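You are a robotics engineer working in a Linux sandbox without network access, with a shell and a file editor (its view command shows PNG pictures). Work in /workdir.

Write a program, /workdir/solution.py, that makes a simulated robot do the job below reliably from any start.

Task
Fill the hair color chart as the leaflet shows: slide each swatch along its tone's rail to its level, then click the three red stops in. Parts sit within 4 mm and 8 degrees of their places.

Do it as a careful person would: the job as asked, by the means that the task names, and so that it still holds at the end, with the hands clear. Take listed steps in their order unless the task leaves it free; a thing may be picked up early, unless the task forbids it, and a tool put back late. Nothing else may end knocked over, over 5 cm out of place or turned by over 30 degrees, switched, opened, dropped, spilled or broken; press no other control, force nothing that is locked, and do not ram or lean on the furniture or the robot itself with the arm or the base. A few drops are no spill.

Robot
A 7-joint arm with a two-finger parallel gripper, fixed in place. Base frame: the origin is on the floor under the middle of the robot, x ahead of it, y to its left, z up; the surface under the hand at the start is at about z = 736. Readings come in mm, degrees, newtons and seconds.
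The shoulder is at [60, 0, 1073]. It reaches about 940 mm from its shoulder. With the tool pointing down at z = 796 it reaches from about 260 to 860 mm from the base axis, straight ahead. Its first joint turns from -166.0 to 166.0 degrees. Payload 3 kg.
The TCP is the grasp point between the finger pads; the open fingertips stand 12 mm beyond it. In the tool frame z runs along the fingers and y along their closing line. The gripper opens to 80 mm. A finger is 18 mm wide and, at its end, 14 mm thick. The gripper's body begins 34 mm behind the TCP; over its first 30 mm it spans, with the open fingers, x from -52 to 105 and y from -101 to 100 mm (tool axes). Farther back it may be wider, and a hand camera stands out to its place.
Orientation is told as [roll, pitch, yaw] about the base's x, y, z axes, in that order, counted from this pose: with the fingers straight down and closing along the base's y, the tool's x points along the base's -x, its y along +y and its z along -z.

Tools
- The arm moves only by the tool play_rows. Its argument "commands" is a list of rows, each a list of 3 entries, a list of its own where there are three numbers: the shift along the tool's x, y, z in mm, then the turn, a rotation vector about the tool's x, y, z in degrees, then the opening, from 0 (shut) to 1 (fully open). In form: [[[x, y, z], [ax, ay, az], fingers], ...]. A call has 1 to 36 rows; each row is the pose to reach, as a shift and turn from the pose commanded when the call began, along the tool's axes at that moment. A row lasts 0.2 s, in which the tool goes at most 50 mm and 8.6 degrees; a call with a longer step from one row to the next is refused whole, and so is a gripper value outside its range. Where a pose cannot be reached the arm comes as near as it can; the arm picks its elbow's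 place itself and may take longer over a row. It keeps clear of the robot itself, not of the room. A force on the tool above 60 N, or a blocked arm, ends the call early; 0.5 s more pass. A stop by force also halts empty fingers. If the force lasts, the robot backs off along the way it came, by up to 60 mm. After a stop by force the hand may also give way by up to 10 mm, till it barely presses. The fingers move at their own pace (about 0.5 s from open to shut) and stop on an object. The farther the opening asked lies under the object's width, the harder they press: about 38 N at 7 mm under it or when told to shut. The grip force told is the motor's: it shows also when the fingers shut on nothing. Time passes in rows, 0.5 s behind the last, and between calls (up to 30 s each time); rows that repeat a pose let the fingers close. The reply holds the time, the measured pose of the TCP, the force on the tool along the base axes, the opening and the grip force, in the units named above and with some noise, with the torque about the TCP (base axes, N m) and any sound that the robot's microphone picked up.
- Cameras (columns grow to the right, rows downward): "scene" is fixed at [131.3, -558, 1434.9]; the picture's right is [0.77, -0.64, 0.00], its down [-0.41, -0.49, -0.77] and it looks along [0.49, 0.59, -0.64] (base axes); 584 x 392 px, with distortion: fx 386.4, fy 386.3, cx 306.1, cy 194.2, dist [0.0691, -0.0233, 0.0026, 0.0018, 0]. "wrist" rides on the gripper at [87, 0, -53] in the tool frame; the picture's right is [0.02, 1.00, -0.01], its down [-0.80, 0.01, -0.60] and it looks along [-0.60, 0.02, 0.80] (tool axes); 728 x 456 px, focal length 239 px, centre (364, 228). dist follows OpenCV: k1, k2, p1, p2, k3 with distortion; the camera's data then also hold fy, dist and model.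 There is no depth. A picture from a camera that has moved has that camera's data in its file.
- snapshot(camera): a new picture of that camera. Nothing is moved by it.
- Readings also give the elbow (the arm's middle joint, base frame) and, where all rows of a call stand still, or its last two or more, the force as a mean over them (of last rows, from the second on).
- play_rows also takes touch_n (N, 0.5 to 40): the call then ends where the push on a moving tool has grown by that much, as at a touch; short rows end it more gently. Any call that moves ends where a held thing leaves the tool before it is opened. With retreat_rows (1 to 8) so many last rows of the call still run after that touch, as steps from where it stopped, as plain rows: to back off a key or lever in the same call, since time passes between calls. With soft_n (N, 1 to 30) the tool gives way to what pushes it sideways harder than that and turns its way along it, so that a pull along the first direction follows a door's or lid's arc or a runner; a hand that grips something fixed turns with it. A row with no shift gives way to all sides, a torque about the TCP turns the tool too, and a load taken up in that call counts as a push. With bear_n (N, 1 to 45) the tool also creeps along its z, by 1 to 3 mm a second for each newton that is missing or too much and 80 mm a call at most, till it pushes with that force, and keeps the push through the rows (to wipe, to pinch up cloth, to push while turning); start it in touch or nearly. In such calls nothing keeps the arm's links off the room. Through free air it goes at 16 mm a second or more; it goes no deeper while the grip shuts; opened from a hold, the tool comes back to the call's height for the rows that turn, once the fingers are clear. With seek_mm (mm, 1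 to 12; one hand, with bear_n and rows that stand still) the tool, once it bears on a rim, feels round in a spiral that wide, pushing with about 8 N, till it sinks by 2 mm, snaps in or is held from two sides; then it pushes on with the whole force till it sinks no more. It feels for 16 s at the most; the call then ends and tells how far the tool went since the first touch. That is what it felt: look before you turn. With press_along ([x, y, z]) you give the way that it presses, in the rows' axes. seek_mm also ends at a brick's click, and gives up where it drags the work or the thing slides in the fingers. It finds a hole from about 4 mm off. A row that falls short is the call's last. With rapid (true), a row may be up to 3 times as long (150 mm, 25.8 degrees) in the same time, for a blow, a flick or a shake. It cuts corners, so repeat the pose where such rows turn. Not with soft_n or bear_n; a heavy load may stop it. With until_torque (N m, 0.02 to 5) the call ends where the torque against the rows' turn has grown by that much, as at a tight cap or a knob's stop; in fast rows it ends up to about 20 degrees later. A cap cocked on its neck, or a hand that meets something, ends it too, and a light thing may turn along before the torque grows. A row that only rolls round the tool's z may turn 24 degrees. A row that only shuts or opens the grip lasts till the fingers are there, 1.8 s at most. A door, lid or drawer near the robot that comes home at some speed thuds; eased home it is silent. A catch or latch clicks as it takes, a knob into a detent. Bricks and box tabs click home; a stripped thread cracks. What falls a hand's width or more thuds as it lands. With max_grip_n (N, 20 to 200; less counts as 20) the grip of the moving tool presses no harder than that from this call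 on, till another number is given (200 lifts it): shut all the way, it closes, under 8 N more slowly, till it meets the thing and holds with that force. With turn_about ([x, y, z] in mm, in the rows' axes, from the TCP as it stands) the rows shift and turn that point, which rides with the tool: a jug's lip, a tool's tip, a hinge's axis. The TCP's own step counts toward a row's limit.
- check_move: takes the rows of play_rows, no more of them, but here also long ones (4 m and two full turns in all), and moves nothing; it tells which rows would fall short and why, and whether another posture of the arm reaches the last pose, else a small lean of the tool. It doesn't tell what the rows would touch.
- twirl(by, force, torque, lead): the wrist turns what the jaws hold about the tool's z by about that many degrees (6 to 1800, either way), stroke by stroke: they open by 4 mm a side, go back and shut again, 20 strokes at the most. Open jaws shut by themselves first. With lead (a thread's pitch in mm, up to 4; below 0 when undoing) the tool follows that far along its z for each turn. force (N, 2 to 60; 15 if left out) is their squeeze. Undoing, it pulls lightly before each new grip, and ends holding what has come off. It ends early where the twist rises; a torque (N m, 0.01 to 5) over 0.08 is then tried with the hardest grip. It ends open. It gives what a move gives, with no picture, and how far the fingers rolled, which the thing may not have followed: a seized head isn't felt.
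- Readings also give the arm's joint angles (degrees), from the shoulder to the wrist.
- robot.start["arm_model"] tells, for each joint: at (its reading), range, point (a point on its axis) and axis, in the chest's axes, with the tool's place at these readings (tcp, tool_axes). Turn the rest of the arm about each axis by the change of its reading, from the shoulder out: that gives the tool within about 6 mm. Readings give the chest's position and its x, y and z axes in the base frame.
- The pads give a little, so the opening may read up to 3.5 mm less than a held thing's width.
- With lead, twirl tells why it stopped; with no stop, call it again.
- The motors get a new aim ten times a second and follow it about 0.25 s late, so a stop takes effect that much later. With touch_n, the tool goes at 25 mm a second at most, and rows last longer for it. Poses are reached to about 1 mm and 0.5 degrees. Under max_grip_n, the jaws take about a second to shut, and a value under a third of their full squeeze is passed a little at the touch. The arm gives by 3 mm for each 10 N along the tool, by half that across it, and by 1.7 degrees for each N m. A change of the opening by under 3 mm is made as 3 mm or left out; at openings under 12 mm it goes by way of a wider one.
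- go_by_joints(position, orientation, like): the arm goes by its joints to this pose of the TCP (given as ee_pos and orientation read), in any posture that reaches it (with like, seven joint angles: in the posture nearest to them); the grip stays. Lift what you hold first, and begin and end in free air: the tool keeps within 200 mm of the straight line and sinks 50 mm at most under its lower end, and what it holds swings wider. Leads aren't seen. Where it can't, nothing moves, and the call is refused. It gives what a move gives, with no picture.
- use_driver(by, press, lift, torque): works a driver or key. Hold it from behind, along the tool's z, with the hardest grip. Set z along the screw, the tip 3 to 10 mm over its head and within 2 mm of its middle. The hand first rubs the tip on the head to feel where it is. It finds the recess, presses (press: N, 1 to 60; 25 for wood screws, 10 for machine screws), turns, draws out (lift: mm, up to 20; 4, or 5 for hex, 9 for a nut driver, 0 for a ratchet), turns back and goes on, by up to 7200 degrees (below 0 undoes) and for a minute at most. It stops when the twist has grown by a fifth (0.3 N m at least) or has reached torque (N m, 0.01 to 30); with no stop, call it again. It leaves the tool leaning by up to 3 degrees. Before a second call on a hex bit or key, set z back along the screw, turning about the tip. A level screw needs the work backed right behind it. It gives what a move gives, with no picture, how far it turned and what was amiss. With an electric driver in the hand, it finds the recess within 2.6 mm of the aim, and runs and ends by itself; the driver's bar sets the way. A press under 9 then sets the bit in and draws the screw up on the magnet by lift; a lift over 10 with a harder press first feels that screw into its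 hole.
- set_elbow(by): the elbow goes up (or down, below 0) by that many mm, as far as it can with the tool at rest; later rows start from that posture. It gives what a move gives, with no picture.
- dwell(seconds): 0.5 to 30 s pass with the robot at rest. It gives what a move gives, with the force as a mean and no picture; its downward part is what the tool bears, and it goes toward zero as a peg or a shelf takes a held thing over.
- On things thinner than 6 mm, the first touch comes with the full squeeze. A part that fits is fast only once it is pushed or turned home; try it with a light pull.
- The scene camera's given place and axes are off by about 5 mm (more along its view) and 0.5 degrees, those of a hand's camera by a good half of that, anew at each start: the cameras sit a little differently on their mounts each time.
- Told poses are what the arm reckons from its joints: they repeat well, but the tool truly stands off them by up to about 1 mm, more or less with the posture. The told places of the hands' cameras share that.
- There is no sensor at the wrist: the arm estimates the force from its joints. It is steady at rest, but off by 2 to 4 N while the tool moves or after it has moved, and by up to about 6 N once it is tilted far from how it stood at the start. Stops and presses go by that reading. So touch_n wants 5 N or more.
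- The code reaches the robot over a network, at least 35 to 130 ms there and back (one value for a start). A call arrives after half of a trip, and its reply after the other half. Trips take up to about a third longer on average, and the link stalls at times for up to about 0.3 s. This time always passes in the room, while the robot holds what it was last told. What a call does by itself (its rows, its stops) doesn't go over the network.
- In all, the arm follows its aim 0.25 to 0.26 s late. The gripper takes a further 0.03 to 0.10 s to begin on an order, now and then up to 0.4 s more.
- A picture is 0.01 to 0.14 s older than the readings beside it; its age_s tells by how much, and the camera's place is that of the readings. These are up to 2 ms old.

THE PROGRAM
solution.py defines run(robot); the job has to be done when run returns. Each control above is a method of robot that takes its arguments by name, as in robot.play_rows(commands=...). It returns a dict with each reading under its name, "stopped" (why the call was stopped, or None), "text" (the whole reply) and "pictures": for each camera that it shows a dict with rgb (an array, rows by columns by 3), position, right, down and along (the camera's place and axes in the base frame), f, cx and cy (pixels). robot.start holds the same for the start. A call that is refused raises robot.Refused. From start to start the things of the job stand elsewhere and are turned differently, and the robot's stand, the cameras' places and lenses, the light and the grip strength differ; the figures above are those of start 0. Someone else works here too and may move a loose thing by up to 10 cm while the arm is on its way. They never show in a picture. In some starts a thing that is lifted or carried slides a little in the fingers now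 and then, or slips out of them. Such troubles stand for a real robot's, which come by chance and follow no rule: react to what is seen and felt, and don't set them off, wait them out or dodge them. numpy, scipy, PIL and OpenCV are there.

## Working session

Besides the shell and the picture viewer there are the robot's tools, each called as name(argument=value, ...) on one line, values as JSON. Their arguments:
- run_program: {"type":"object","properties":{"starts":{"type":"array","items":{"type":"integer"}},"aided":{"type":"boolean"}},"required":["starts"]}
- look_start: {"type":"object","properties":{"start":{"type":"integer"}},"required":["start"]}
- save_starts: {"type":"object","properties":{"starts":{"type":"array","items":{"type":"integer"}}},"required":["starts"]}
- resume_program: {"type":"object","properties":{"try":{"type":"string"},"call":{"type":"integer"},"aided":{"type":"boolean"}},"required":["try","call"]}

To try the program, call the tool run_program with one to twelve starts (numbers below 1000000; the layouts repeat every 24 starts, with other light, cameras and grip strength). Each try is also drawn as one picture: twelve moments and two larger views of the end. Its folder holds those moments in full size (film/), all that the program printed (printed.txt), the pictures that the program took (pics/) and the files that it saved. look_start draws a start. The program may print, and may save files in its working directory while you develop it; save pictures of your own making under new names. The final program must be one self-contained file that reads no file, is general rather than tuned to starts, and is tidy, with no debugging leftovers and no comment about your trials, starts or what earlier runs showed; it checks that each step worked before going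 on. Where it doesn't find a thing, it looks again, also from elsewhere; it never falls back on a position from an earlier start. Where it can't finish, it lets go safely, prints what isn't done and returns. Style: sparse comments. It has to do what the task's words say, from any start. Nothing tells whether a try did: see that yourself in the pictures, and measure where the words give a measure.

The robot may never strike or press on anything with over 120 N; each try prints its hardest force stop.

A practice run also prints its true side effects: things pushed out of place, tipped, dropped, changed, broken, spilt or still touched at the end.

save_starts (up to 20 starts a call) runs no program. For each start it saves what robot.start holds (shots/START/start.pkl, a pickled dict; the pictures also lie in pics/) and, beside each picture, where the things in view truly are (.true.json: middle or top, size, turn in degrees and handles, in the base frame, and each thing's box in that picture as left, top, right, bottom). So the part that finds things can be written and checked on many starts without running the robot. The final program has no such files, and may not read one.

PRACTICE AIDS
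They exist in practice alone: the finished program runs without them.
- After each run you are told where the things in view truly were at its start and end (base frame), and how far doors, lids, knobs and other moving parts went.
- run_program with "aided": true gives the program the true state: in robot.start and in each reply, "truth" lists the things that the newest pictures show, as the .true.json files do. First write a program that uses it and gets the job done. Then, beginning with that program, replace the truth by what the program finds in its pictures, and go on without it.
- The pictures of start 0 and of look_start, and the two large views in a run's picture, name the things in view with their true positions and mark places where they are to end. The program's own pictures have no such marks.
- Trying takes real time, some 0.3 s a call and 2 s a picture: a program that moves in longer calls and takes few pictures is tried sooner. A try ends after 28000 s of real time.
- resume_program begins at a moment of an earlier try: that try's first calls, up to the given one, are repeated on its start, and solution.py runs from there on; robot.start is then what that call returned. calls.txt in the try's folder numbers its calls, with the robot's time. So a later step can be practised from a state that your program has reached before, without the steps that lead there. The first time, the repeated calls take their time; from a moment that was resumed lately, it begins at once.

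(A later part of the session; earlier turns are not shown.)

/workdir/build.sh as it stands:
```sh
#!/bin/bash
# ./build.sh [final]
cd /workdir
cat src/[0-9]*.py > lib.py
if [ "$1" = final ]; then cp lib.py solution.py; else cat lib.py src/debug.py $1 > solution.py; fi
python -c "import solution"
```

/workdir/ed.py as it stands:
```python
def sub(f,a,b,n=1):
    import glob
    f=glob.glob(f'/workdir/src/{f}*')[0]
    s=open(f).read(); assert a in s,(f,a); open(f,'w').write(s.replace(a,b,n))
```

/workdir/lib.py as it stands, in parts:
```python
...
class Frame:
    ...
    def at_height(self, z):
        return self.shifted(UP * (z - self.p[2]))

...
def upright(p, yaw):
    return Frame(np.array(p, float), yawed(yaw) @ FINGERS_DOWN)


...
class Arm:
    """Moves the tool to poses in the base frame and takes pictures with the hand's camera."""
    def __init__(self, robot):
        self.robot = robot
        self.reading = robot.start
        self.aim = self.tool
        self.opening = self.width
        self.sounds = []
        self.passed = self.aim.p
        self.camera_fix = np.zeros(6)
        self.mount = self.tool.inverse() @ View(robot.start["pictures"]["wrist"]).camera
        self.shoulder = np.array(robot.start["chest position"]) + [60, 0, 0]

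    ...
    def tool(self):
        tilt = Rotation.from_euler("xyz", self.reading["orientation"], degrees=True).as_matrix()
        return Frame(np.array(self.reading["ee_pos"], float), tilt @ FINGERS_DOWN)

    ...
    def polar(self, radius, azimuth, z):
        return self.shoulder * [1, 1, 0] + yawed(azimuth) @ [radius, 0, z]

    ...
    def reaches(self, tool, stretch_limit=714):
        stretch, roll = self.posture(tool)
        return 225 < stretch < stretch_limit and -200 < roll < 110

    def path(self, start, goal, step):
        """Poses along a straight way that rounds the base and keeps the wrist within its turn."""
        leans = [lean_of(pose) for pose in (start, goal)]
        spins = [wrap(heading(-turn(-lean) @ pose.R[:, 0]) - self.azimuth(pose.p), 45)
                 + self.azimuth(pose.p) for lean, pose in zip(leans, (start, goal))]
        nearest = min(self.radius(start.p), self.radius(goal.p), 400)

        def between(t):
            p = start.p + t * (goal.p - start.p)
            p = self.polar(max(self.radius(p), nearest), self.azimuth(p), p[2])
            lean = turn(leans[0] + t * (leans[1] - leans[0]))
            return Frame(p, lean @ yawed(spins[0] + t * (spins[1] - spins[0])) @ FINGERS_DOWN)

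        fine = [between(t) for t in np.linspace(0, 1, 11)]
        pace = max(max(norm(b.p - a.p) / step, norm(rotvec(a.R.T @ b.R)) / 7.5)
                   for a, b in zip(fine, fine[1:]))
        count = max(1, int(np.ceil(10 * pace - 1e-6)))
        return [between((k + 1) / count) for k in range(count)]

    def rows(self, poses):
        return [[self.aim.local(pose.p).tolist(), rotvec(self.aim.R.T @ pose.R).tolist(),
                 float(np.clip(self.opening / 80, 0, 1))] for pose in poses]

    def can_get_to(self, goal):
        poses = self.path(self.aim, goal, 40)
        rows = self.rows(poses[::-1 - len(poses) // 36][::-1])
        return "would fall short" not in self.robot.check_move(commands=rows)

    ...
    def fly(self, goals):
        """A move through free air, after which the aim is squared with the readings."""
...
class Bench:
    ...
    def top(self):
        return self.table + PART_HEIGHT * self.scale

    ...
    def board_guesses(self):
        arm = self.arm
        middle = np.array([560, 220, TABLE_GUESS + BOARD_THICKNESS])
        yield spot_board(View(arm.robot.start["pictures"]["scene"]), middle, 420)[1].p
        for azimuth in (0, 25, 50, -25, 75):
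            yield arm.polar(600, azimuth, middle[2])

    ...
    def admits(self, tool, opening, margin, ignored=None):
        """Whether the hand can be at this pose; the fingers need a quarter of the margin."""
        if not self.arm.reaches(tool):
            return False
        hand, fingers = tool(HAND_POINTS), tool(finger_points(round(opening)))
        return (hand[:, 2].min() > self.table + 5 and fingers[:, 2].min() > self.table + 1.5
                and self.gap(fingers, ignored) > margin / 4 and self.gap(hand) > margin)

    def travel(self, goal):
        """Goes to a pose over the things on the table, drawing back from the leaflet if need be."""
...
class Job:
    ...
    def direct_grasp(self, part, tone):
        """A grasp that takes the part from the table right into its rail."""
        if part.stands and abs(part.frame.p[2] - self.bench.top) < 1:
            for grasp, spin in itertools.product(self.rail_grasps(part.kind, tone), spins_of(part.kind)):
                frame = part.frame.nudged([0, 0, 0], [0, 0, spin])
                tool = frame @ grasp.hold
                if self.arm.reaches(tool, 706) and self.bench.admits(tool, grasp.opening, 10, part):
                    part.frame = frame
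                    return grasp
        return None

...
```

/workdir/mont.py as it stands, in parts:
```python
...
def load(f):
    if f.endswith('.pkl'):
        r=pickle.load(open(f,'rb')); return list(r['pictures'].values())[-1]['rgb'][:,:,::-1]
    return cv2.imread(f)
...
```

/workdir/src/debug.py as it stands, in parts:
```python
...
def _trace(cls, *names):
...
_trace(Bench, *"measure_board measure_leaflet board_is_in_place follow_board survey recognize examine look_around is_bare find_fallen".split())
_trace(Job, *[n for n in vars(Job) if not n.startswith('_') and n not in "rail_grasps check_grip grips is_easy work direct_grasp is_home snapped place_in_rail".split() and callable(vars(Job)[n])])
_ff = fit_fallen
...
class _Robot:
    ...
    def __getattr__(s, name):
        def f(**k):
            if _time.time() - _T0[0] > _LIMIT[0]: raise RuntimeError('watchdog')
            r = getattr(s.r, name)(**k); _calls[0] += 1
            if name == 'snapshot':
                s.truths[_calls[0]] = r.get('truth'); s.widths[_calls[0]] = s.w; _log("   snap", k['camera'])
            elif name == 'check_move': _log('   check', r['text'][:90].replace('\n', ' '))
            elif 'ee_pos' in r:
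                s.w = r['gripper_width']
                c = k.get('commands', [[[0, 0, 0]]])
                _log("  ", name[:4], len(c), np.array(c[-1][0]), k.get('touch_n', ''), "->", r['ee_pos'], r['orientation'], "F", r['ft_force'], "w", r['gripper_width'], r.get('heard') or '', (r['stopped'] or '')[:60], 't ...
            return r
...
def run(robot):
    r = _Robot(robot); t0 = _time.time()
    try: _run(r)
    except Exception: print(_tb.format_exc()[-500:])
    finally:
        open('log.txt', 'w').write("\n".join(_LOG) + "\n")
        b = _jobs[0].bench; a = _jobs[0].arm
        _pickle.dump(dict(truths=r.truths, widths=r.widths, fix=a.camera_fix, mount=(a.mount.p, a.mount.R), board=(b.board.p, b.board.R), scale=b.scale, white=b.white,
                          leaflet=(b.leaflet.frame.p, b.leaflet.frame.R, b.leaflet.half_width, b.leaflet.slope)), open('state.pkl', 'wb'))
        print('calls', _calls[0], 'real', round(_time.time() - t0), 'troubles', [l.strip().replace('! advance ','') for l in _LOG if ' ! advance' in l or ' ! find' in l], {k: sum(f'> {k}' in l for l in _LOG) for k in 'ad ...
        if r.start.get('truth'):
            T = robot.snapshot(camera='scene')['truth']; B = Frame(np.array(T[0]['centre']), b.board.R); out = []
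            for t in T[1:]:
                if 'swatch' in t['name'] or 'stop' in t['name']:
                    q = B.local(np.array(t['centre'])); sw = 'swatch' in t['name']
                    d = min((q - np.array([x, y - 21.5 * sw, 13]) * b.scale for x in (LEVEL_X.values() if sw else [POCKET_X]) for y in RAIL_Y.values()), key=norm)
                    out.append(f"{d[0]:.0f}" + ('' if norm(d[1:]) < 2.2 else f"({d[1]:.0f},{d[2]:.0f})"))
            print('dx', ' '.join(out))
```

View /workdir/v/a.png

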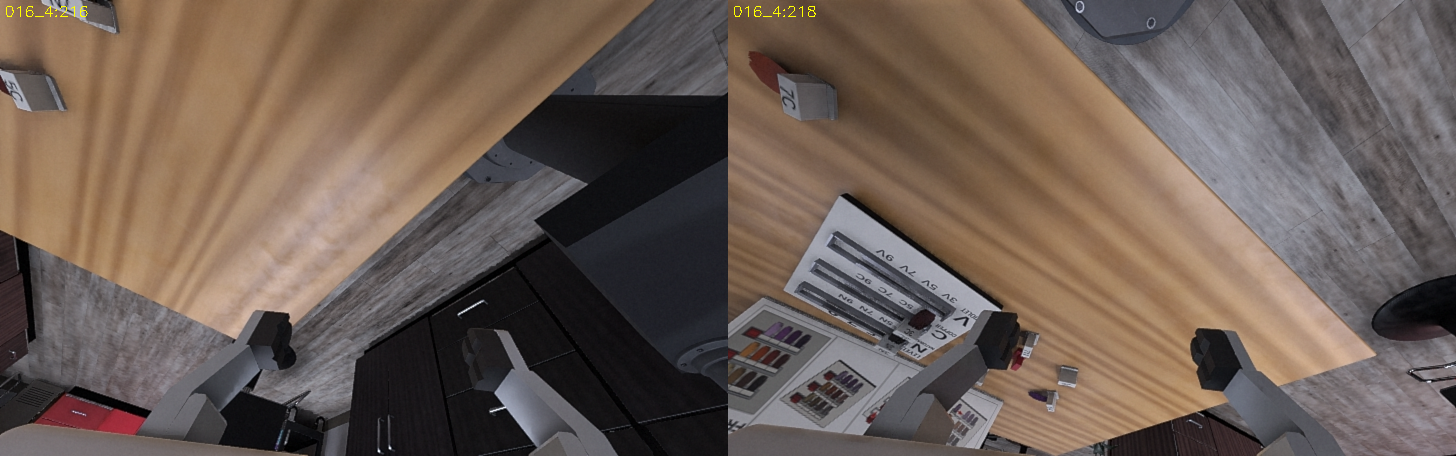

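```bash
cd /workdir && cat > src/elbow.py <<'E'

def run(robot):
    r = robot.play_rows(commands=[[[0,0,0],[0,0,0],1]])
    r['pictures'] = robot.snapshot(camera='wrist')['pictures']
    class R: pass
    rb = R(); rb.start = r
    for n in 'play_rows snapshot check_move set_elbow go_by_joints'.split(): setattr(rb, n, getattr(robot, n))
    arm = Arm(rb)
    def show(tag):
        d = arm.reading; print(tag, d['ee_pos'], d['orientation'], 'q', d['joint angles'], 'el', d['elbow'], d['stopped'])
    show('start')
    goal = upright([783.2, 281, 822], 3)
    poses = arm.path(arm.aim, goal, 40)
    print(robot.check_move(commands=arm.rows(poses))['text'][:700])
    arm.fly([goal]); show('flown'); print(arm.reading['text'][:600])
    low = goal.at_height(790)
    print(robot.check_move(commands=arm.rows(arm.path(arm.aim, low, 40)))['text'][:700])
    arm.reading = robot.set_elbow(by=300); show('elbow up'); print(arm.reading['text'][:300])
    arm.aim = arm.tool
    print(robot.check_move(commands=arm.rows(arm.path(arm.aim, low, 40)))['text'][:700])
    arm.fly([low]); show('flown')
    for r_, yaw in ((700, 20), (776, 3), (700, 120), (770, 120), (770, 60), (770, 0), (780, 0), (790, 0), (790, 20)):
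        arm.fly([upright(arm.polar(r_, 21.2, 822), yaw)]); show(f'r{r_} y{yaw}')
E
cat lib.py src/elbow.py > solution.py; ls runs | tail -7
```

```text
015_start21
016_start1
016_start19
016_start3
016_start4
016_start6
016_start9
```

resume_program(try="016_start19", call=350, aided=true)

```text
start 19: the program ran to its end; ended at 651 s after 17 calls; force stops 0; side effects: none; picture: runs/017_start19/film.png
truly, at the start (base frame, mm): color chart board middle [661.0, 38.0, 753.0], turned -82.0 degrees; hair swatch middle [407.0, -79.0, 754.0], turned -6.0 degrees; hair swatch middle [471.0, 116.0, 754.0], turned 140.0 degrees; hair swatch middle [461.0, 237.0, 754.0], turned 153.0 degrees; hair swatch middle [752.0, -226.0, 754.0], turned 156.0 degrees; hair swatch middle [782.0, 261.0, 754.0], turned 3.0 degrees; hair swatch middle [532.0, -450.0, 754.0], turned -16.0 degrees; hair swatch middle [634.0, -162.0, 754.0], turned 95.0 degrees; hair swatch middle [654.0, -328.0, 754.0], turned 169.0 degrees; hair swatch middle [568.0, 276.0, 754.0], turned -135.0 degrees; hair swatch middle [847.0, 347.0, 754.0], turned -65.0 degrees; hair swatch middle [660.0, 239.0, 754.0], turned 62.0 degrees; hair swatch middle [409.0, -366.0, 754.0], turned 26.0 degrees; rail stop middle [499.0, -305.0, 754.0], turned 23.0 degrees; rail stop middle [570.0, 425.0, 754.0], turned 35.0 degrees; rail stop middle [535.0, -135.0, 754.0], turned -64.0 degrees
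truly, at the end (base frame, mm): color chart board middle [661.0, 38.0, 753.0], turned -82.0 degrees; hair swatch middle [716.0, 98.0, 766.0], turned -82.0 degrees; hair swatch middle [645.0, 88.0, 766.0], turned -82.0 degrees; hair swatch middle [573.0, 78.0, 766.0], turned -82.0 degrees; hair swatch middle [721.0, 66.0, 766.0], turned -82.0 degrees; hair swatch middle [782.0, 261.0, 754.0], turned 3.0 degrees; hair swatch middle [634.0, -162.0, 754.0], turned 95.0 degrees; hair swatch middle [568.0, 276.0, 754.0], turned -135.0 degrees; hair swatch middle [847.0, 347.0, 754.0], turned -65.0 degrees; hair swatch middle [660.0, 239.0, 754.0], turned 62.0 degrees; hair swatch middle [409.0, -366.0, 754.0], turned 26.0 degrees; rail stop middle [570.0, 425.0, 754.0], turned 35.0 degrees; rail stop middle [535.0, -135.0, 754.0], turned -64.0 degrees; color chart leaflet middle [920.0, 68.0, 867.0], turned -85.0 degrees
63.6, -92.4, -91.5, 68.8, -91.8, 87.6, -55.0]
elbow: [386.0, -10.3, 1058.1]
out of reach, approached as far as the arm can: row 3 (row 3: joint 1 at its end (1 is at the shoulder); short by 3.0 mm and 7.0 degrees)
joints allow a turn about the tool's z of: [170.0, -150.0]
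chest position: [-0.0, -0.2, 1073.1]
chest axes: [[1.0, 0.0, 0.0], [0.0, 1.0, 0.0], [0.0, 0.0, 1.0]]
would fall short: row 2, 3, 4, 5, 6, 7, 8, 9, 10, 11, 12, 13, 14 (row 2: joint 1 at its end (1 is at the shoulder); short by 4.0 mm and 7.0 degrees; another posture of the arm reaches the last pose)
elbow up [738.8, 314.6, 833.1] [-0.2, 0.1, 107.7] q [163.7, -92.4, -91.5, 68.8, -91.8, 87.6, -55.1] el [386.0, -10.3, 1058.1] None
time: 636.0
ee_pos: [738.8, 314.6, 833.1]
orientation: [-0.2, 0.1, 107.7]
ft_force: [-1.0, -0.1, -0.9]
torque: [0.05, -0.18, -0.13]
gripper_width: 79.9
gripper_force: 0.0
joint angles: [163.7, -92.4, -91.5, 68.8, -91.8, 87.6, -55.1]
elbow: [386.0, -10.3, 1058.1]
out of reach, approached as far as th
would fall short: row 2, 3, 4, 5, 6, 7, 8, 9, 10, 11, 12, 13, 14 (row 2: joint 1 at its end (1 is at the shoulder); short by 4.0 mm and 7.0 degrees; another posture of the arm reaches the last pose)
flown [742.7, 311.2, 830.3] [-0.1, 0.1, 99.5] q [163.9, -92.4, -91.8, 67.9, -91.7, 87.4, -47.7] el [385.9, -9.1, 1057.0] None
r700 y20 [712.4, 252.5, 822.0] [-0.1, -0.1, 19.8] q [150.8, -85.7, -99.6, 85.0, -85.1, 80.8, 35.2] el [376.0, -83.1, 1082.9] None
r776 y3 [771.7, 274.7, 821.7] [-0.1, -0.2, 5.9] q [163.9, -95.9, -87.9, 62.3, -96.4, 89.0, 40.3] el [385.1, -8.2, 1043.0] None
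r700 y120 [712.9, 252.3, 822.1] [-0.3, 0.0, 119.7] q [150.7, -85.6, -99.8, 85.0, -84.8, 80.4, -64.8] el [374.9, -84.0, 1083.1] None
r770 y120 [770.6, 275.1, 821.9] [-0.1, -0.1, 119.7] q [163.6, -95.6, -88.4, 62.7, -95.6, 88.7, -73.4] el [384.8, -10.0, 1045.0] None
r770 y60 [772.3, 273.8, 822.0] [-0.2, -0.1, 112.0] q [163.8, -93.2, -91.9, 62.2, -91.9, 86.6, -65.9] el [385.9, -9.0, 1053.0] None
r770 y0 [773.2, 272.1, 822.0] [-0.1, -0.2, 96.9] q [163.6, -93.3, -91.7, 62.1, -92.0, 86.7, -51.0] el [386.0, -9.9, 1052.0] None
r780 y0 [774.3, 271.2, 821.7] [0.0, -0.3, 88.5] q [163.7, -95.7, -88.2, 61.8, -95.7, 88.7, -43.0] el [385.1, -9.1, 1043.7] None
r790 y0 [775.2, 269.3, 822.0] [-0.1, -0.2, 84.4] q [163.6, -93.0, -92.2, 61.8, -91.5, 86.4, -38.9] el [386.1, -10.0, 1053.0] None
r790 y20 [776.2, 269.1, 821.9] [-0.1, -0.3, 82.0] q [163.8, -93.0, -92.3, 61.5, -91.5, 86.3, -36.6] el [385.9, -9.0, 1053.2] None
```

```bash
cd /workdir
python - <<'E'
from ed import sub
sub('30','''    def path(self, start, goal, step):''','''    def is_twisted(self):
        return abs(self.reading["joint angles"][2]) > 70

    def untwist(self):
        """Takes up the posture of the start again, with the elbow on top."""
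        start = self.robot.start
        with suppress(self.robot.Refused):
            self.reading = self.robot.go_by_joints(position=start["ee_pos"], orientation=start["orientation"],
                                                   like=start["joint angles"])
            self.aim = self.tool

    def path(self, start, goal, step):''')
sub('30','''        self.aim = self.tool
        self.opening = self.width''','''        self.aim = self.home = self.tool
        self.opening = self.width''')
sub('60','''        arm = self.arm
        ends = [pose.at_height''','''        arm = self.arm
        if arm.opening and arm.is_twisted() and goal is not arm.home:
            self.travel(arm.home)
            arm.untwist()
        ends = [pose.at_height''')
sub('70','''                if self.arm.reaches(tool, 706) and self.bench.admits(tool, grasp.opening, 10, part):
''','''                if (self.arm.reaches(tool, 706) and self.bench.admits(tool, grasp.opening, 10, part)
                        and (self.arm.reaches(tool, 680) or self.arm.can_get_to(tool))):
''')
s=open('src/debug.py').read()
s=s.replace("'t', r['time'])","'t', r['time'], 'q', [round(x) for x in r['joint angles']])")
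s=s.replace("_trace(Job,","_trace(Arm, 'untwist')\n_trace(Job,").replace("follow_board clear_around'.split()})","follow_board clear_around untwist'.split() if any(f'> {k}' in l for l in _LOG)})")
open('src/debug.py','w').write(s)
import pickle,glob
for f in sorted(glob.glob('shots/*/start.pkl'))[:45]:
    d=pickle.load(open(f,'rb')); print(f.split('/')[1], d['ee_pos'], d['orientation'], d['joint angles'])
E
./build.sh
```

```text
0 [429.0, 235.2, 983.3] [0.0, -0.2, 0.1] [32.4, -11.7, 0.2, 146.0, -0.1, 45.5, 32.5]
1 [461.3, 198.9, 1077.5] [0.0, -0.1, 0.0] [25.6, -17.4, 0.7, 136.6, 0.2, 60.7, 26.2]
10 [144.9, 405.8, 978.8] [0.0, 0.0, 0.1] [76.8, -15.2, 1.5, 150.3, 0.5, 44.9, 77.7]
11 [423.7, -192.3, 1012.2] [0.1, 0.0, -0.1] [4.5, -22.5, -32.1, 148.1, -14.8, 52.3, -16.3]
12 [434.4, 325.2, 1015.1] [0.0, 0.0, -0.1] [40.5, -4.9, 0.5, 133.2, 0.1, 51.7, 41.0]
13 [452.2, 163.1, 1061.5] [0.2, 0.0, -0.2] [21.4, -20.7, 1.1, 142.0, 0.6, 58.5, 22.3]
14 [392.3, 286.4, 1025.2] [-0.1, 0.0, -0.1] [40.5, -15.4, 0.2, 142.7, 0.0, 52.7, 40.8]
15 [435.3, -72.4, 1036.1] [0.0, 0.0, 0.0] [-10.0, -26.9, -0.9, 151.3, -0.5, 55.6, -10.5]
16 [401.6, 144.1, 987.1] [0.1, 0.0, -0.1] [22.7, -24.2, 0.1, 157.1, 0.2, 47.1, 22.8]
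17 [365.7, 338.8, 1076.3] [0.0, 0.0, -0.1] [47.8, -15.8, 0.1, 135.2, 0.0, 60.7, 48.0]
18 [375.2, -119.0, 1062.7] [-0.1, 0.2, 0.1] [-19.3, -38.0, -1.3, 155.3, -1.0, 62.9, -19.9]
19 [373.4, -228.0, 1061.1] [0.0, 0.0, 0.0] [-16.7, -29.0, -18.2, 147.8, -10.0, 60.4, -27.8]
2 [300.4, -422.3, 1019.7] [0.0, 0.0, 0.0] [-58.6, -6.9, -1.8, 134.7, -0.3, 52.2, -60.2]
20 [353.2, 330.3, 1081.3] [0.0, 0.0, 0.0] [48.3, -18.7, 0.1, 137.1, 0.0, 61.6, 48.4]
21 [349.6, -336.6, 1058.4] [0.0, 0.0, 0.1] [9.4, -29.8, -54.2, 137.8, -26.8, 63.4, -28.2]
22 [204.3, 479.1, 1008.1] [0.0, 0.0, 0.1] [71.9, -3.6, 1.4, 132.7, 0.1, 50.9, 73.1]
23 [384.9, 406.0, 1042.9] [-0.1, 0.0, 0.0] [50.9, -2.9, 0.5, 126.3, 0.0, 56.6, 51.3]
24 [467.2, 46.1, 995.0] [0.0, 0.0, -0.1] [6.4, -17.8, 0.0, 150.0, 0.0, 47.8, 6.5]
25 [466.4, 132.1, 1013.1] [0.0, 0.1, 0.0] [17.1, -16.3, 0.9, 145.6, 0.3, 50.8, 17.8]
26 [372.0, -100.1, 1084.6] [0.0, 0.0, 0.0] [-6.0, -41.9, -10.6, 154.0, -7.6, 67.6, -11.0]
27 [507.7, 235.5, 984.6] [0.0, 0.0, 0.0] [26.7, -0.6, 1.0, 133.1, 0.0, 47.6, 27.7]
28 [385.0, 332.6, 1041.2] [0.0, 0.0, 0.0] [45.4, -12.1, 0.2, 136.8, 0.1, 55.2, 45.6]
29 [247.6, -298.2, 1049.5] [0.0, 0.0, 0.1] [-54.7, -34.0, -3.0, 154.6, -2.0, 59.4, -56.2]
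3 [322.1, -362.9, 984.2] [0.0, 0.0, -0.1] [-51.6, -10.1, -2.6, 144.1, -0.6, 46.0, -53.6]
30 [431.1, 195.7, 1044.5] [0.0, 0.0, 0.0] [27.7, -20.4, 0.1, 144.4, 0.1, 56.0, 27.7]
31 [348.2, 438.5, 1058.4] [0.0, 0.0, 0.1] [56.4, -3.1, 0.3, 124.2, 0.0, 58.9, 56.6]
32 [3.2, 446.0, 1087.5] [0.0, 0.1, 0.0] [48.3, -25.3, 44.5, 134.5, 19.3, 65.4, 81.6]
33 [345.3, 340.2, 1060.3] [0.0, 0.1, 0.0] [53.9, -17.1, -3.7, 138.8, -1.2, 58.3, 51.0]
34 [208.6, 465.0, 1056.6] [-0.1, 0.0, 0.0] [72.0, -9.1, 0.2, 131.2, 0.1, 58.0, 72.3]
35 [517.2, 10.0, 1022.2] [0.0, 0.0, 0.1] [1.2, -12.0, 0.0, 139.7, 0.0, 52.2, 1.2]
4 [405.7, -100.5, 973.6] [0.0, 0.1, -0.1] [-9.3, -24.9, -7.4, 159.8, -4.4, 45.1, -12.8]
41 [377.3, 339.7, 1014.8] [0.0, -0.1, 0.0] [46.7, -10.0, 0.3, 138.9, 0.0, 51.1, 46.9]
42 [438.4, 158.4, 1055.3] [0.0, 0.0, 0.0] [22.7, -22.9, 0.1, 144.9, 0.0, 58.0, 22.7]
44 [404.5, -206.2, 1016.3] [0.0, -0.1, 0.0] [1.7, -25.2, -32.3, 149.4, -16.4, 53.3, -18.1]
48 [457.5, -86.9, 1043.1] [0.0, -0.1, 0.0] [-11.2, -22.7, -1.1, 146.7, -0.5, 55.9, -11.9]
5 [420.4, -10.7, 1072.8] [0.0, 0.0, -0.1] [-0.6, -33.7, -1.0, 150.9, -0.6, 62.9, -1.1]
58 [405.6, 166.5, 1069.8] [0.0, 0.0, 0.0] [23.5, -29.0, 2.1, 147.8, 1.2, 61.2, 24.8]
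6 [555.6, 2.8, 971.4] [0.0, 0.0, 0.0] [28.6, -1.1, -28.2, 135.8, -0.7, 45.2, 0.8]
65 [352.2, 434.6, 1053.7] [-0.1, 0.0, 0.1] [55.9, -3.0, 0.2, 124.7, -0.1, 58.4, 56.1]
7 [513.8, -48.3, 1065.6] [0.0, 0.1, -0.1] [-4.5, -15.2, -1.5, 136.2, -0.4, 59.1, -5.6]
72 [371.8, 311.8, 1051.8] [0.0, 0.0, 0.0] [44.8, -17.1, 0.2, 140.2, 0.0, 56.9, 44.9]
8 [175.9, 358.7, 1008.3] [-0.1, 0.1, 0.0] [70.7, -25.3, 1.4, 154.4, 0.8, 51.0, 71.4]
9 [38.1, 456.6, 1023.2] [0.0, 0.0, 0.1] [55.8, -14.9, 36.1, 139.5, 10.9, 53.2, 84.4]
96 [403.1, -269.7, 1029.1] [0.0, 0.1, 0.0] [9.9, -23.4, -46.4, 142.1, -20.2, 56.2, -22.4]
```

```bash
cd /workdir && python - <<'E'
from ed import sub
sub('30','''        """Takes up the posture of the start again, with the elbow on top."""
        start = self.robot.start
        with suppress(self.robot.Refused):
            self.reading = self.robot.go_by_joints(position=start["ee_pos"], orientation=start["orientation"],
                                                   like=start["joint angles"])
            self.aim = self.tool
''','''        """Brings the elbow back on top; the hand has to be upright in free air."""
        like = [float(self.azimuth(self.tool.p)), -15, 0, 143, 0, 52, 0]
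        with suppress(self.robot.Refused):
            self.reading = self.robot.go_by_joints(position=self.reading["ee_pos"],
                                                   orientation=self.reading["orientation"], like=like)
            self.aim = self.tool
''')
sub('30','self.aim = self.home = self.tool','self.aim = self.tool')
sub('60','''        arm = self.arm
        if arm.opening and arm.is_twisted() and goal is not arm.home:
            self.travel(arm.home)
            arm.untwist()
        ends = [pose.at_height''','''        arm = self.arm
        ends = [pose.at_height''')
sub('60','''    def travel(self, goal):
        """Goes to a pose over the things on the table, drawing back from the leaflet if need be."""
''','''    def way_to(self, goal):
        """A way over the things on the table that draws back from the leaflet if need be."""
''')
sub('60','''        return arm.fly(max(ways, key=lambda way: way[0])[1] + [goal])
''','''        return max(ways, key=lambda way: way[0])[1] + [goal]

    def travel(self, goal):
        arm = self.arm
        if arm.opening and arm.is_twisted():
            azimuth = arm.azimuth(arm.aim.p)
            arm.fly(self.way_to(upright(arm.polar(420, azimuth, self.table + 280), azimuth)))
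            arm.untwist()
        return arm.fly(self.way_to(goal))
''')
E
./build.sh
```

```text
(no output)
```

run_program(starts=[19,0,2,4,5,7,8,10], aided=true)

```text
start 19: the program ran to its end; ended at 883 s after 586 calls; force stops 0; side effects: none; picture: runs/018_start19/film.png
truly, at the start (base frame, mm): color chart board middle [661.0, 38.0, 753.0], turned -82.0 degrees; hair swatch middle [407.0, -79.0, 754.0], turned -6.0 degrees; hair swatch middle [471.0, 116.0, 754.0], turned 140.0 degrees; hair swatch middle [461.0, 237.0, 754.0], turned 153.0 degrees; hair swatch middle [752.0, -226.0, 754.0], turned 156.0 degrees; hair swatch middle [782.0, 261.0, 754.0], turned 3.0 degrees; hair swatch middle [532.0, -450.0, 754.0], turned -16.0 degrees; hair swatch middle [634.0, -162.0, 754.0], turned 95.0 degrees; hair swatch middle [654.0, -328.0, 754.0], turned 169.0 degrees; hair swatch middle [568.0, 276.0, 754.0], turned -135.0 degrees; hair swatch middle [847.0, 347.0, 754.0], turned -65.0 degrees; hair swatch middle [660.0, 239.0, 754.0], turned 62.0 degrees; hair swatch middle [409.0, -366.0, 754.0], turned 26.0 degrees; rail stop middle [499.0, -305.0, 754.0], turned 23.0 degrees; rail stop middle [570.0, 425.0, 754.0], turned 35.0 degrees; rail stop middle [535.0, -135.0, 754.0], turned -64.0 degrees
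truly, at the end (base frame, mm): color chart board middle [661.0, 38.0, 753.0], turned -82.0 degrees; hair swatch middle [717.0, 98.0, 766.0], turned -82.0 degrees; hair swatch middle [645.0, 88.0, 766.0], turned -82.0 degrees; hair swatch middle [573.0, 78.0, 766.0], turned -82.0 degrees; hair swatch middle [721.0, 66.0, 766.0], turned -82.0 degrees; hair swatch middle [649.0, 57.0, 766.0], turned -82.0 degrees; hair swatch middle [577.0, 47.0, 766.0], turned -82.0 degrees; hair swatch middle [725.0, 35.0, 766.0], turned -82.0 degrees; hair swatch middle [653.0, 25.0, 766.0], turned -83.0 degrees; hair swatch middle [581.0, 15.0, 766.0], turned -82.0 degrees; hair swatch middle [730.0, 4.0, 766.0], turned -83.0 degrees; hair swatch middle [658.0, -6.0, 766.0], turned -83.0 degrees; hair swatch middle [586.0, -16.0, 766.0], turned -83.0 degrees; rail stop middle [683.0, -36.0, 766.0], turned 98.0 degrees; rail stop middle [611.0, -46.0, 766.0], turned -82.0 degrees; rail stop middle [755.0, -27.0, 766.0], turned 98.0 degrees
The chart is filled and its three stops are in.
calls 585 real 952 troubles ["320 the hand can't get at it", "324 the hand can't get at it", "328 the hand can't get at it", "332 the hand can't get at it", "336 the hand can't get at it", "340 the hand can't get at it", "344 the hand can't get at it", "348 the hand can't get at it", "352 the hand can't get at it", "356 the hand can't get at it", "360 the hand can't get at it", "364 the hand can't get at it", "484 it doesn't go into the pocket"] {'advance': 30, 'move_aside': 2, 'survey': 1, 'look_around': 1, 'follow_board': 3, 'clear_around': 12, 'untwist': 1}
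dx -0 -0 0 0 -1 -0 -1 -0 0 -1 -0 -0 -1 -0 -0

start 0: the program ran to its end; ended at 694 s after 470 calls; force stops 0; side effects: none; picture: runs/018_start0/film.png
truly, at the start (base frame, mm): color chart board middle [647.0, 99.0, 748.0], turned -99.0 degrees; hair swatch middle [718.0, -132.0, 749.0], turned -159.0 degrees; hair swatch middle [447.0, 210.0, 749.0], turned 36.0 degrees; hair swatch middle [830.0, 370.0, 749.0], turned 163.0 degrees; hair swatch middle [666.0, 353.0, 749.0], turned -40.0 degrees; hair swatch middle [372.0, -146.0, 749.0], turned -124.0 degrees; hair swatch middle [816.0, -233.0, 749.0], turned 115.0 degrees; hair swatch middle [589.0, -238.0, 749.0], turned -116.0 degrees; hair swatch middle [491.0, -112.0, 749.0], turned 36.0 degrees; hair swatch middle [744.0, 257.0, 749.0], turned 177.0 degrees; hair swatch middle [532.0, 479.0, 749.0], turned 171.0 degrees; hair swatch middle [538.0, 368.0, 749.0], turned -84.0 degrees; hair swatch middle [692.0, 477.0, 749.0], turned -80.0 degrees; rail stop middle [507.0, -366.0, 749.0], turned 83.0 degrees; rail stop middle [536.0, 281.0, 749.0], turned 82.0 degrees; rail stop middle [602.0, -55.0, 749.0], turned 0.0 degrees
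truly, at the end (base frame, mm): color chart board middle [647.0, 99.0, 748.0], turned -99.0 degrees; hair swatch middle [717.0, 141.0, 761.0], turned -99.0 degrees; hair swatch middle [645.0, 152.0, 761.0], turned -99.0 degrees; hair swatch middle [572.0, 163.0, 761.0], turned -99.0 degrees; hair swatch middle [712.0, 109.0, 761.0], turned -99.0 degrees; hair swatch middle [641.0, 120.0, 761.0], turned -99.0 degrees; hair swatch middle [568.0, 131.0, 761.0], turned -99.0 degrees; hair swatch middle [707.0, 78.0, 761.0], turned -99.0 degrees; hair swatch middle [636.0, 88.0, 761.0], turned -99.0 degrees; hair swatch middle [564.0, 99.0, 761.0], turned -99.0 degrees; hair swatch middle [702.0, 46.0, 761.0], turned -99.0 degrees; hair swatch middle [631.0, 57.0, 761.0], turned -99.0 degrees; hair swatch middle [558.0, 68.0, 761.0], turned -99.0 degrees; rail stop middle [575.0, 31.0, 761.0], turned -99.0 degrees; rail stop middle [647.0, 20.0, 761.0], turned 81.0 degrees; rail stop middle [719.0, 9.0, 761.0], turned -99.0 degrees
The chart is filled and its three stops are in.
calls 469 real 761 troubles [] {'advance': 17, 'move_aside': 2, 'survey': 1, 'follow_board': 3}
dx -0 -0 -0 0 0 0 -0 1 0 0 -0 0 1 1 1

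start 2: the program ran to its end; ended at 657 s after 441 calls; force stops 0; side effects: none; picture: runs/018_start2/film.png
truly, at the start (base frame, mm): color chart board middle [658.0, 30.0, 761.0], turned -103.0 degrees; hair swatch middle [718.0, 224.0, 762.0], turned 27.0 degrees; hair swatch middle [605.0, -165.0, 762.0], turned 65.0 degrees; hair swatch middle [633.0, -435.0, 762.0], turned -33.0 degrees; hair swatch middle [531.0, -414.0, 762.0], turned -135.0 degrees; hair swatch middle [697.0, 556.0, 762.0], turned 169.0 degrees; hair swatch middle [639.0, 230.0, 762.0], turned -107.0 degrees; hair swatch middle [549.0, 341.0, 762.0], turned 117.0 degrees; hair swatch middle [744.0, -272.0, 762.0], turned -146.0 degrees; hair swatch middle [485.0, -279.0, 762.0], turned 72.0 degrees; hair swatch middle [396.0, 33.0, 762.0], turned -166.0 degrees; hair swatch middle [442.0, -80.0, 762.0], turned 66.0 degrees; hair swatch middle [630.0, -275.0, 762.0], turned -117.0 degrees; rail stop middle [419.0, -240.0, 762.0], turned 7.0 degrees; rail stop middle [621.0, 326.0, 762.0], turned -170.0 degrees; rail stop middle [434.0, -154.0, 762.0], turned 173.0 degrees
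truly, at the end (base frame, mm): color chart board middle [658.0, 31.0, 761.0], turned -103.0 degrees; hair swatch middle [732.0, 68.0, 774.0], turned -103.0 degrees; hair swatch middle [661.0, 84.0, 774.0], turned -103.0 degrees; hair swatch middle [589.0, 100.0, 774.0], turned -103.0 degrees; hair swatch middle [725.0, 36.0, 774.0], turned -103.0 degrees; hair swatch middle [653.0, 53.0, 774.0], turned -103.0 degrees; hair swatch middle [583.0, 68.0, 774.0], turned -103.0 degrees; hair swatch middle [718.0, 5.0, 774.0], turned -103.0 degrees; hair swatch middle [646.0, 21.0, 774.0], turned -103.0 degrees; hair swatch middle [576.0, 37.0, 774.0], turned -103.0 degrees; hair swatch middle [710.0, -26.0, 774.0], turned -104.0 degrees; hair swatch middle [640.0, -10.0, 774.0], turned -103.0 degrees; hair swatch middle [568.0, 6.0, 774.0], turned -103.0 degrees; rail stop middle [653.0, -47.0, 774.0], turned 77.0 degrees; rail stop middle [582.0, -31.0, 774.0], turned 77.0 degrees; rail stop middle [724.0, -63.0, 774.0], turned 77.0 degrees
The chart is filled and its three stops are in.
calls 440 real 720 troubles [] {'advance': 16, 'move_aside': 1, 'survey': 1, 'follow_board': 3}
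dx -1 -0 0 0 -0 1 -0 0 1 -0 0 1 -0 0 -0

start 4: the program ran to its end; ended at 782 s after 518 calls; force stops 0; side effects: none; picture: runs/018_start4/film.png
truly, at the start (base frame, mm): color chart board middle [700.0, 146.0, 744.0], turned -101.0 degrees; hair swatch middle [591.0, -99.0, 745.0], turned -86.0 degrees; hair swatch middle [592.0, -238.0, 745.0], turned -21.0 degrees; hair swatch middle [428.0, 278.0, 745.0], turned 45.0 degrees; hair swatch middle [406.0, -221.0, 745.0], turned -4.0 degrees; hair swatch middle [690.0, 452.0, 745.0], turned 116.0 degrees; hair swatch middle [789.0, 464.0, 745.0], turned 43.0 degrees; hair swatch middle [646.0, 325.0, 745.0], turned 20.0 degrees; hair swatch middle [477.0, 11.0, 745.0], turned 9.0 degrees; hair swatch middle [693.0, -89.0, 745.0], turned 26.0 degrees; hair swatch middle [780.0, 324.0, 745.0], turned -80.0 degrees; hair swatch middle [636.0, -328.0, 745.0], turned 170.0 degrees; hair swatch middle [799.0, 275.0, 745.0], turned 86.0 degrees; rail stop middle [390.0, 1.0, 745.0], turned -29.0 degrees; rail stop middle [693.0, 355.0, 745.0], turned -175.0 degrees; rail stop middle [779.0, -128.0, 745.0], turned 87.0 degrees
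truly, at the end (base frame, mm): color chart board middle [700.0, 146.0, 744.0], turned -101.0 degrees; hair swatch middle [768.0, 183.0, 756.0], turned -101.0 degrees; hair swatch middle [701.0, 196.0, 756.0], turned -101.0 degrees; hair swatch middle [633.0, 209.0, 756.0], turned -101.0 degrees; hair swatch middle [762.0, 153.0, 756.0], turned -101.0 degrees; hair swatch middle [694.0, 166.0, 756.0], turned -101.0 degrees; hair swatch middle [627.0, 180.0, 756.0], turned -101.0 degrees; hair swatch middle [756.0, 124.0, 756.0], turned -101.0 degrees; hair swatch middle [689.0, 137.0, 756.0], turned -101.0 degrees; hair swatch middle [621.0, 150.0, 756.0], turned -101.0 degrees; hair swatch middle [751.0, 94.0, 756.0], turned -101.0 degrees; hair swatch middle [683.0, 107.0, 756.0], turned -102.0 degrees; hair swatch middle [615.0, 120.0, 756.0], turned -101.0 degrees; rail stop middle [630.0, 86.0, 756.0], turned 79.0 degrees; rail stop middle [764.0, 59.0, 756.0], turned 79.0 degrees; rail stop middle [697.0, 72.0, 756.0], turned -101.0 degrees
The chart is filled and its three stops are in.
calls 517 real 852 troubles [] {'advance': 20, 'move_aside': 5, 'survey': 1, 'follow_board': 2}
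dx -1 -0 0 -0 0 -0 -1 -0 0 -0 0 1 -0 -0 0

start 5: the program ran to its end; ended at 734 s after 486 calls; force stops 0; side effects: none; picture: runs/018_start5/film.png
truly, at the start (base frame, mm): color chart board middle [636.0, -67.0, 747.0], turned -99.0 degrees; hair swatch middle [657.0, -316.0, 748.0], turned -147.0 degrees; hair swatch middle [344.0, 244.0, 748.0], turned -164.0 degrees; hair swatch middle [748.0, -410.0, 748.0], turned -94.0 degrees; hair swatch middle [584.0, 267.0, 748.0], turned 55.0 degrees; hair swatch middle [710.0, 262.0, 748.0], turned 103.0 degrees; hair swatch middle [457.0, 219.0, 748.0], turned -97.0 degrees; hair swatch middle [462.0, -289.0, 748.0], turned -105.0 degrees; hair swatch middle [570.0, -368.0, 748.0], turned 151.0 degrees; hair swatch middle [718.0, 130.0, 748.0], turned 97.0 degrees; hair swatch middle [588.0, -260.0, 748.0], turned 179.0 degrees; hair swatch middle [645.0, 192.0, 748.0], turned 76.0 degrees; hair swatch middle [678.0, -415.0, 748.0], turned -178.0 degrees; rail stop middle [705.0, -240.0, 748.0], turned -119.0 degrees; rail stop middle [572.0, 367.0, 748.0], turned 32.0 degrees; rail stop middle [382.0, -333.0, 748.0], turned -50.0 degrees
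truly, at the end (base frame, mm): color chart board middle [636.0, -67.0, 747.0], turned -99.0 degrees; hair swatch middle [711.0, -22.0, 761.0], turned -99.0 degrees; hair swatch middle [634.0, -11.0, 761.0], turned -99.0 degrees; hair swatch middle [558.0, 1.0, 761.0], turned -99.0 degrees; hair swatch middle [705.0, -56.0, 761.0], turned -99.0 degrees; hair swatch middle [629.0, -44.0, 761.0], turned -99.0 degrees; hair swatch middle [553.0, -32.0, 761.0], turned -99.0 degrees; hair swatch middle [700.0, -89.0, 761.0], turned -99.0 degrees; hair swatch middle [623.0, -78.0, 761.0], turned -99.0 degrees; hair swatch middle [548.0, -66.0, 761.0], turned -99.0 degrees; hair swatch middle [695.0, -123.0, 761.0], turned -99.0 degrees; hair swatch middle [618.0, -111.0, 761.0], turned -99.0 degrees; hair swatch middle [542.0, -99.0, 761.0], turned -99.0 degrees; rail stop middle [712.0, -161.0, 761.0], turned 81.0 degrees; rail stop middle [560.0, -138.0, 761.0], turned -99.0 degrees; rail stop middle [636.0, -150.0, 761.0], turned 81.0 degrees
The chart is filled and its three stops are in.
calls 485 real 793 troubles [] {'advance': 17, 'move_aside': 2, 'survey': 1, 'follow_board': 5}
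dx -1 -0 -0 -0 -0 -1 -1 0 -0 -0 -0 -0 -1 0 0

start 7: the program ran to its end; ended at 709 s after 485 calls; force stops 0; side effects: none; picture: runs/018_start7/film.png
truly, at the start (base frame, mm): color chart board middle [663.0, 116.0, 745.0], turned -101.0 degrees; hair swatch middle [582.0, -61.0, 746.0], turned 171.0 degrees; hair swatch middle [734.0, 562.0, 746.0], turned 42.0 degrees; hair swatch middle [527.0, 567.0, 746.0], turned -55.0 degrees; hair swatch middle [435.0, -225.0, 746.0], turned 173.0 degrees; hair swatch middle [432.0, 292.0, 746.0], turned -8.0 degrees; hair swatch middle [721.0, -62.0, 746.0], turned -98.0 degrees; hair swatch middle [619.0, 469.0, 746.0], turned 111.0 degrees; hair swatch middle [651.0, -268.0, 746.0], turned -151.0 degrees; hair swatch middle [750.0, -133.0, 746.0], turned 99.0 degrees; hair swatch middle [632.0, 313.0, 746.0], turned -89.0 degrees; hair swatch middle [536.0, -142.0, 746.0], turned -51.0 degrees; hair swatch middle [460.0, 193.0, 746.0], turned -171.0 degrees; rail stop middle [622.0, -124.0, 746.0], turned -28.0 degrees; rail stop middle [432.0, 372.0, 746.0], turned 33.0 degrees; rail stop middle [478.0, 36.0, 746.0], turned 76.0 degrees
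truly, at the end (base frame, mm): color chart board middle [663.0, 116.0, 745.0], turned -101.0 degrees; hair swatch middle [736.0, 154.0, 759.0], turned -102.0 degrees; hair swatch middle [664.0, 169.0, 759.0], turned -102.0 degrees; hair swatch middle [592.0, 184.0, 759.0], turned -102.0 degrees; hair swatch middle [729.0, 123.0, 759.0], turned -102.0 degrees; hair swatch middle [657.0, 138.0, 759.0], turned -102.0 degrees; hair swatch middle [585.0, 152.0, 759.0], turned -102.0 degrees; hair swatch middle [724.0, 91.0, 759.0], turned -102.0 degrees; hair swatch middle [651.0, 106.0, 759.0], turned -102.0 degrees; hair swatch middle [579.0, 121.0, 759.0], turned -102.0 degrees; hair swatch middle [716.0, 60.0, 759.0], turned -102.0 degrees; hair swatch middle [644.0, 74.0, 759.0], turned -102.0 degrees; hair swatch middle [573.0, 89.0, 759.0], turned -102.0 degrees; rail stop middle [659.0, 37.0, 759.0], turned 78.0 degrees; rail stop middle [587.0, 52.0, 759.0], turned -102.0 degrees; rail stop middle [731.0, 22.0, 759.0], turned -102.0 degrees
The chart is filled and its three stops are in.
calls 484 real 811 troubles ["446 it doesn't go into the pocket"] {'advance': 17, 'move_aside': 1, 'survey': 1, 'look_around': 1, 'follow_board': 5}
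dx 0 0 0 -0 -0 1 -0 0 0 -0 1 1 0 0 0

start 8: the program ran to its end; ended at 833 s after 571 calls; force stops 0; side effects: none; picture: runs/018_start8/film.png
truly, at the start (base frame, mm): color chart board middle [497.0, 488.0, 760.0], turned 116.0 degrees; hair swatch middle [119.0, 543.0, 761.0], turned 25.0 degrees; hair swatch middle [353.0, 687.0, 761.0], turned 62.0 degrees; hair swatch middle [393.0, 126.0, 761.0], turned 62.0 degrees; hair swatch middle [630.0, 324.0, 761.0], turned 173.0 degrees; hair swatch middle [453.0, 752.0, 761.0], turned -170.0 degrees; hair swatch middle [254.0, 745.0, 761.0], turned -83.0 degrees; hair swatch middle [712.0, 208.0, 761.0], turned -161.0 degrees; hair swatch middle [584.0, 146.0, 761.0], turned -118.0 degrees; hair swatch middle [471.0, 264.0, 761.0], turned -155.0 degrees; hair swatch middle [100.0, 752.0, 761.0], turned 42.0 degrees; hair swatch middle [274.0, 397.0, 761.0], turned 68.0 degrees; hair swatch middle [215.0, 624.0, 761.0], turned -126.0 degrees; rail stop middle [621.0, 19.0, 761.0], turned 122.0 degrees; rail stop middle [104.0, 626.0, 761.0], turned -9.0 degrees; rail stop middle [437.0, 211.0, 761.0], turned 117.0 degrees
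truly, at the end (base frame, mm): color chart board middle [497.0, 488.0, 760.0], turned 116.0 degrees; hair swatch middle [465.0, 419.0, 772.0], turned 116.0 degrees; hair swatch middle [525.0, 448.0, 772.0], turned 116.0 degrees; hair swatch middle [586.0, 478.0, 772.0], turned 116.0 degrees; hair swatch middle [453.0, 446.0, 772.0], turned 116.0 degrees; hair swatch middle [513.0, 475.0, 772.0], turned 116.0 degrees; hair swatch middle [574.0, 505.0, 772.0], turned 116.0 degrees; hair swatch middle [439.0, 472.0, 772.0], turned 116.0 degrees; hair swatch middle [500.0, 502.0, 772.0], turned 116.0 degrees; hair swatch middle [561.0, 531.0, 772.0], turned 116.0 degrees; hair swatch middle [427.0, 499.0, 772.0], turned 115.0 degrees; hair swatch middle [488.0, 529.0, 772.0], turned 116.0 degrees; hair swatch middle [548.0, 558.0, 772.0], turned 115.0 degrees; rail stop middle [517.0, 577.0, 772.0], turned 116.0 degrees; rail stop middle [456.0, 548.0, 772.0], turned -64.0 degrees; rail stop middle [395.0, 518.0, 772.0], turned 116.0 degrees
The chart is filled and its three stops are in.
calls 570 real 882 troubles ["48 the fingers don't hold it", '466 the arm was stopped on its way'] {'advance': 21, 'move_aside': 4, 'survey': 1, 'look_around': 3, 'find_fallen': 1, 'follow_board': 4}
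dx -0 -0 1 -0 -0 0 -0 0 -0 -1 0 0 -0 0 -0

start 10: the program ran to its end; ended at 724 s after 506 calls; force stops 0; side effects: none; picture: runs/018_start10/film.png
truly, at the start (base frame, mm): color chart board middle [463.0, 509.0, 752.0], turned -32.0 degrees; hair swatch middle [692.0, 371.0, 753.0], turned -113.0 degrees; hair swatch middle [255.0, 399.0, 753.0], turned -80.0 degrees; hair swatch middle [277.0, 633.0, 753.0], turned -85.0 degrees; hair swatch middle [680.0, 62.0, 753.0], turned -38.0 degrees; hair swatch middle [336.0, 715.0, 753.0], turned -52.0 degrees; hair swatch middle [168.0, 698.0, 753.0], turned -38.0 degrees; hair swatch middle [749.0, 203.0, 753.0], turned 22.0 degrees; hair swatch middle [403.0, 815.0, 753.0], turned -141.0 degrees; hair swatch middle [161.0, 544.0, 753.0], turned 97.0 degrees; hair swatch middle [590.0, 371.0, 753.0], turned 62.0 degrees; hair swatch middle [209.0, 842.0, 753.0], turned 156.0 degrees; hair swatch middle [427.0, 235.0, 753.0], turned -46.0 degrees; rail stop middle [507.0, 214.0, 753.0], turned -159.0 degrees; rail stop middle [80.0, 731.0, 753.0], turned -103.0 degrees; rail stop middle [801.0, 391.0, 753.0], turned 61.0 degrees
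truly, at the end (base frame, mm): color chart board middle [463.0, 509.0, 752.0], turned -32.0 degrees; hair swatch middle [453.0, 593.0, 766.0], turned -32.0 degrees; hair swatch middle [412.0, 529.0, 766.0], turned -32.0 degrees; hair swatch middle [371.0, 465.0, 766.0], turned -32.0 degrees; hair swatch middle [481.0, 575.0, 766.0], turned -32.0 degrees; hair swatch middle [440.0, 511.0, 766.0], turned -32.0 degrees; hair swatch middle [399.0, 447.0, 766.0], turned -32.0 degrees; hair swatch middle [509.0, 557.0, 766.0], turned -33.0 degrees; hair swatch middle [468.0, 493.0, 766.0], turned -32.0 degrees; hair swatch middle [428.0, 429.0, 766.0], turned -32.0 degrees; hair swatch middle [537.0, 540.0, 766.0], turned -33.0 degrees; hair swatch middle [496.0, 476.0, 766.0], turned -33.0 degrees; hair swatch middle [456.0, 412.0, 766.0], turned -32.0 degrees; rail stop middle [578.0, 540.0, 766.0], turned 148.0 degrees; rail stop middle [497.0, 412.0, 766.0], turned 148.0 degrees; rail stop middle [538.0, 476.0, 766.0], turned 147.0 degrees
The chart is filled and its three stops are in.
calls 505 real 765 troubles [] {'advance': 18, 'move_aside': 3, 'survey': 1, 'look_around': 1, 'follow_board': 2}
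dx 1 0 -0 1 0 -0 1 0 1 0 -0 0 0 0 1
```

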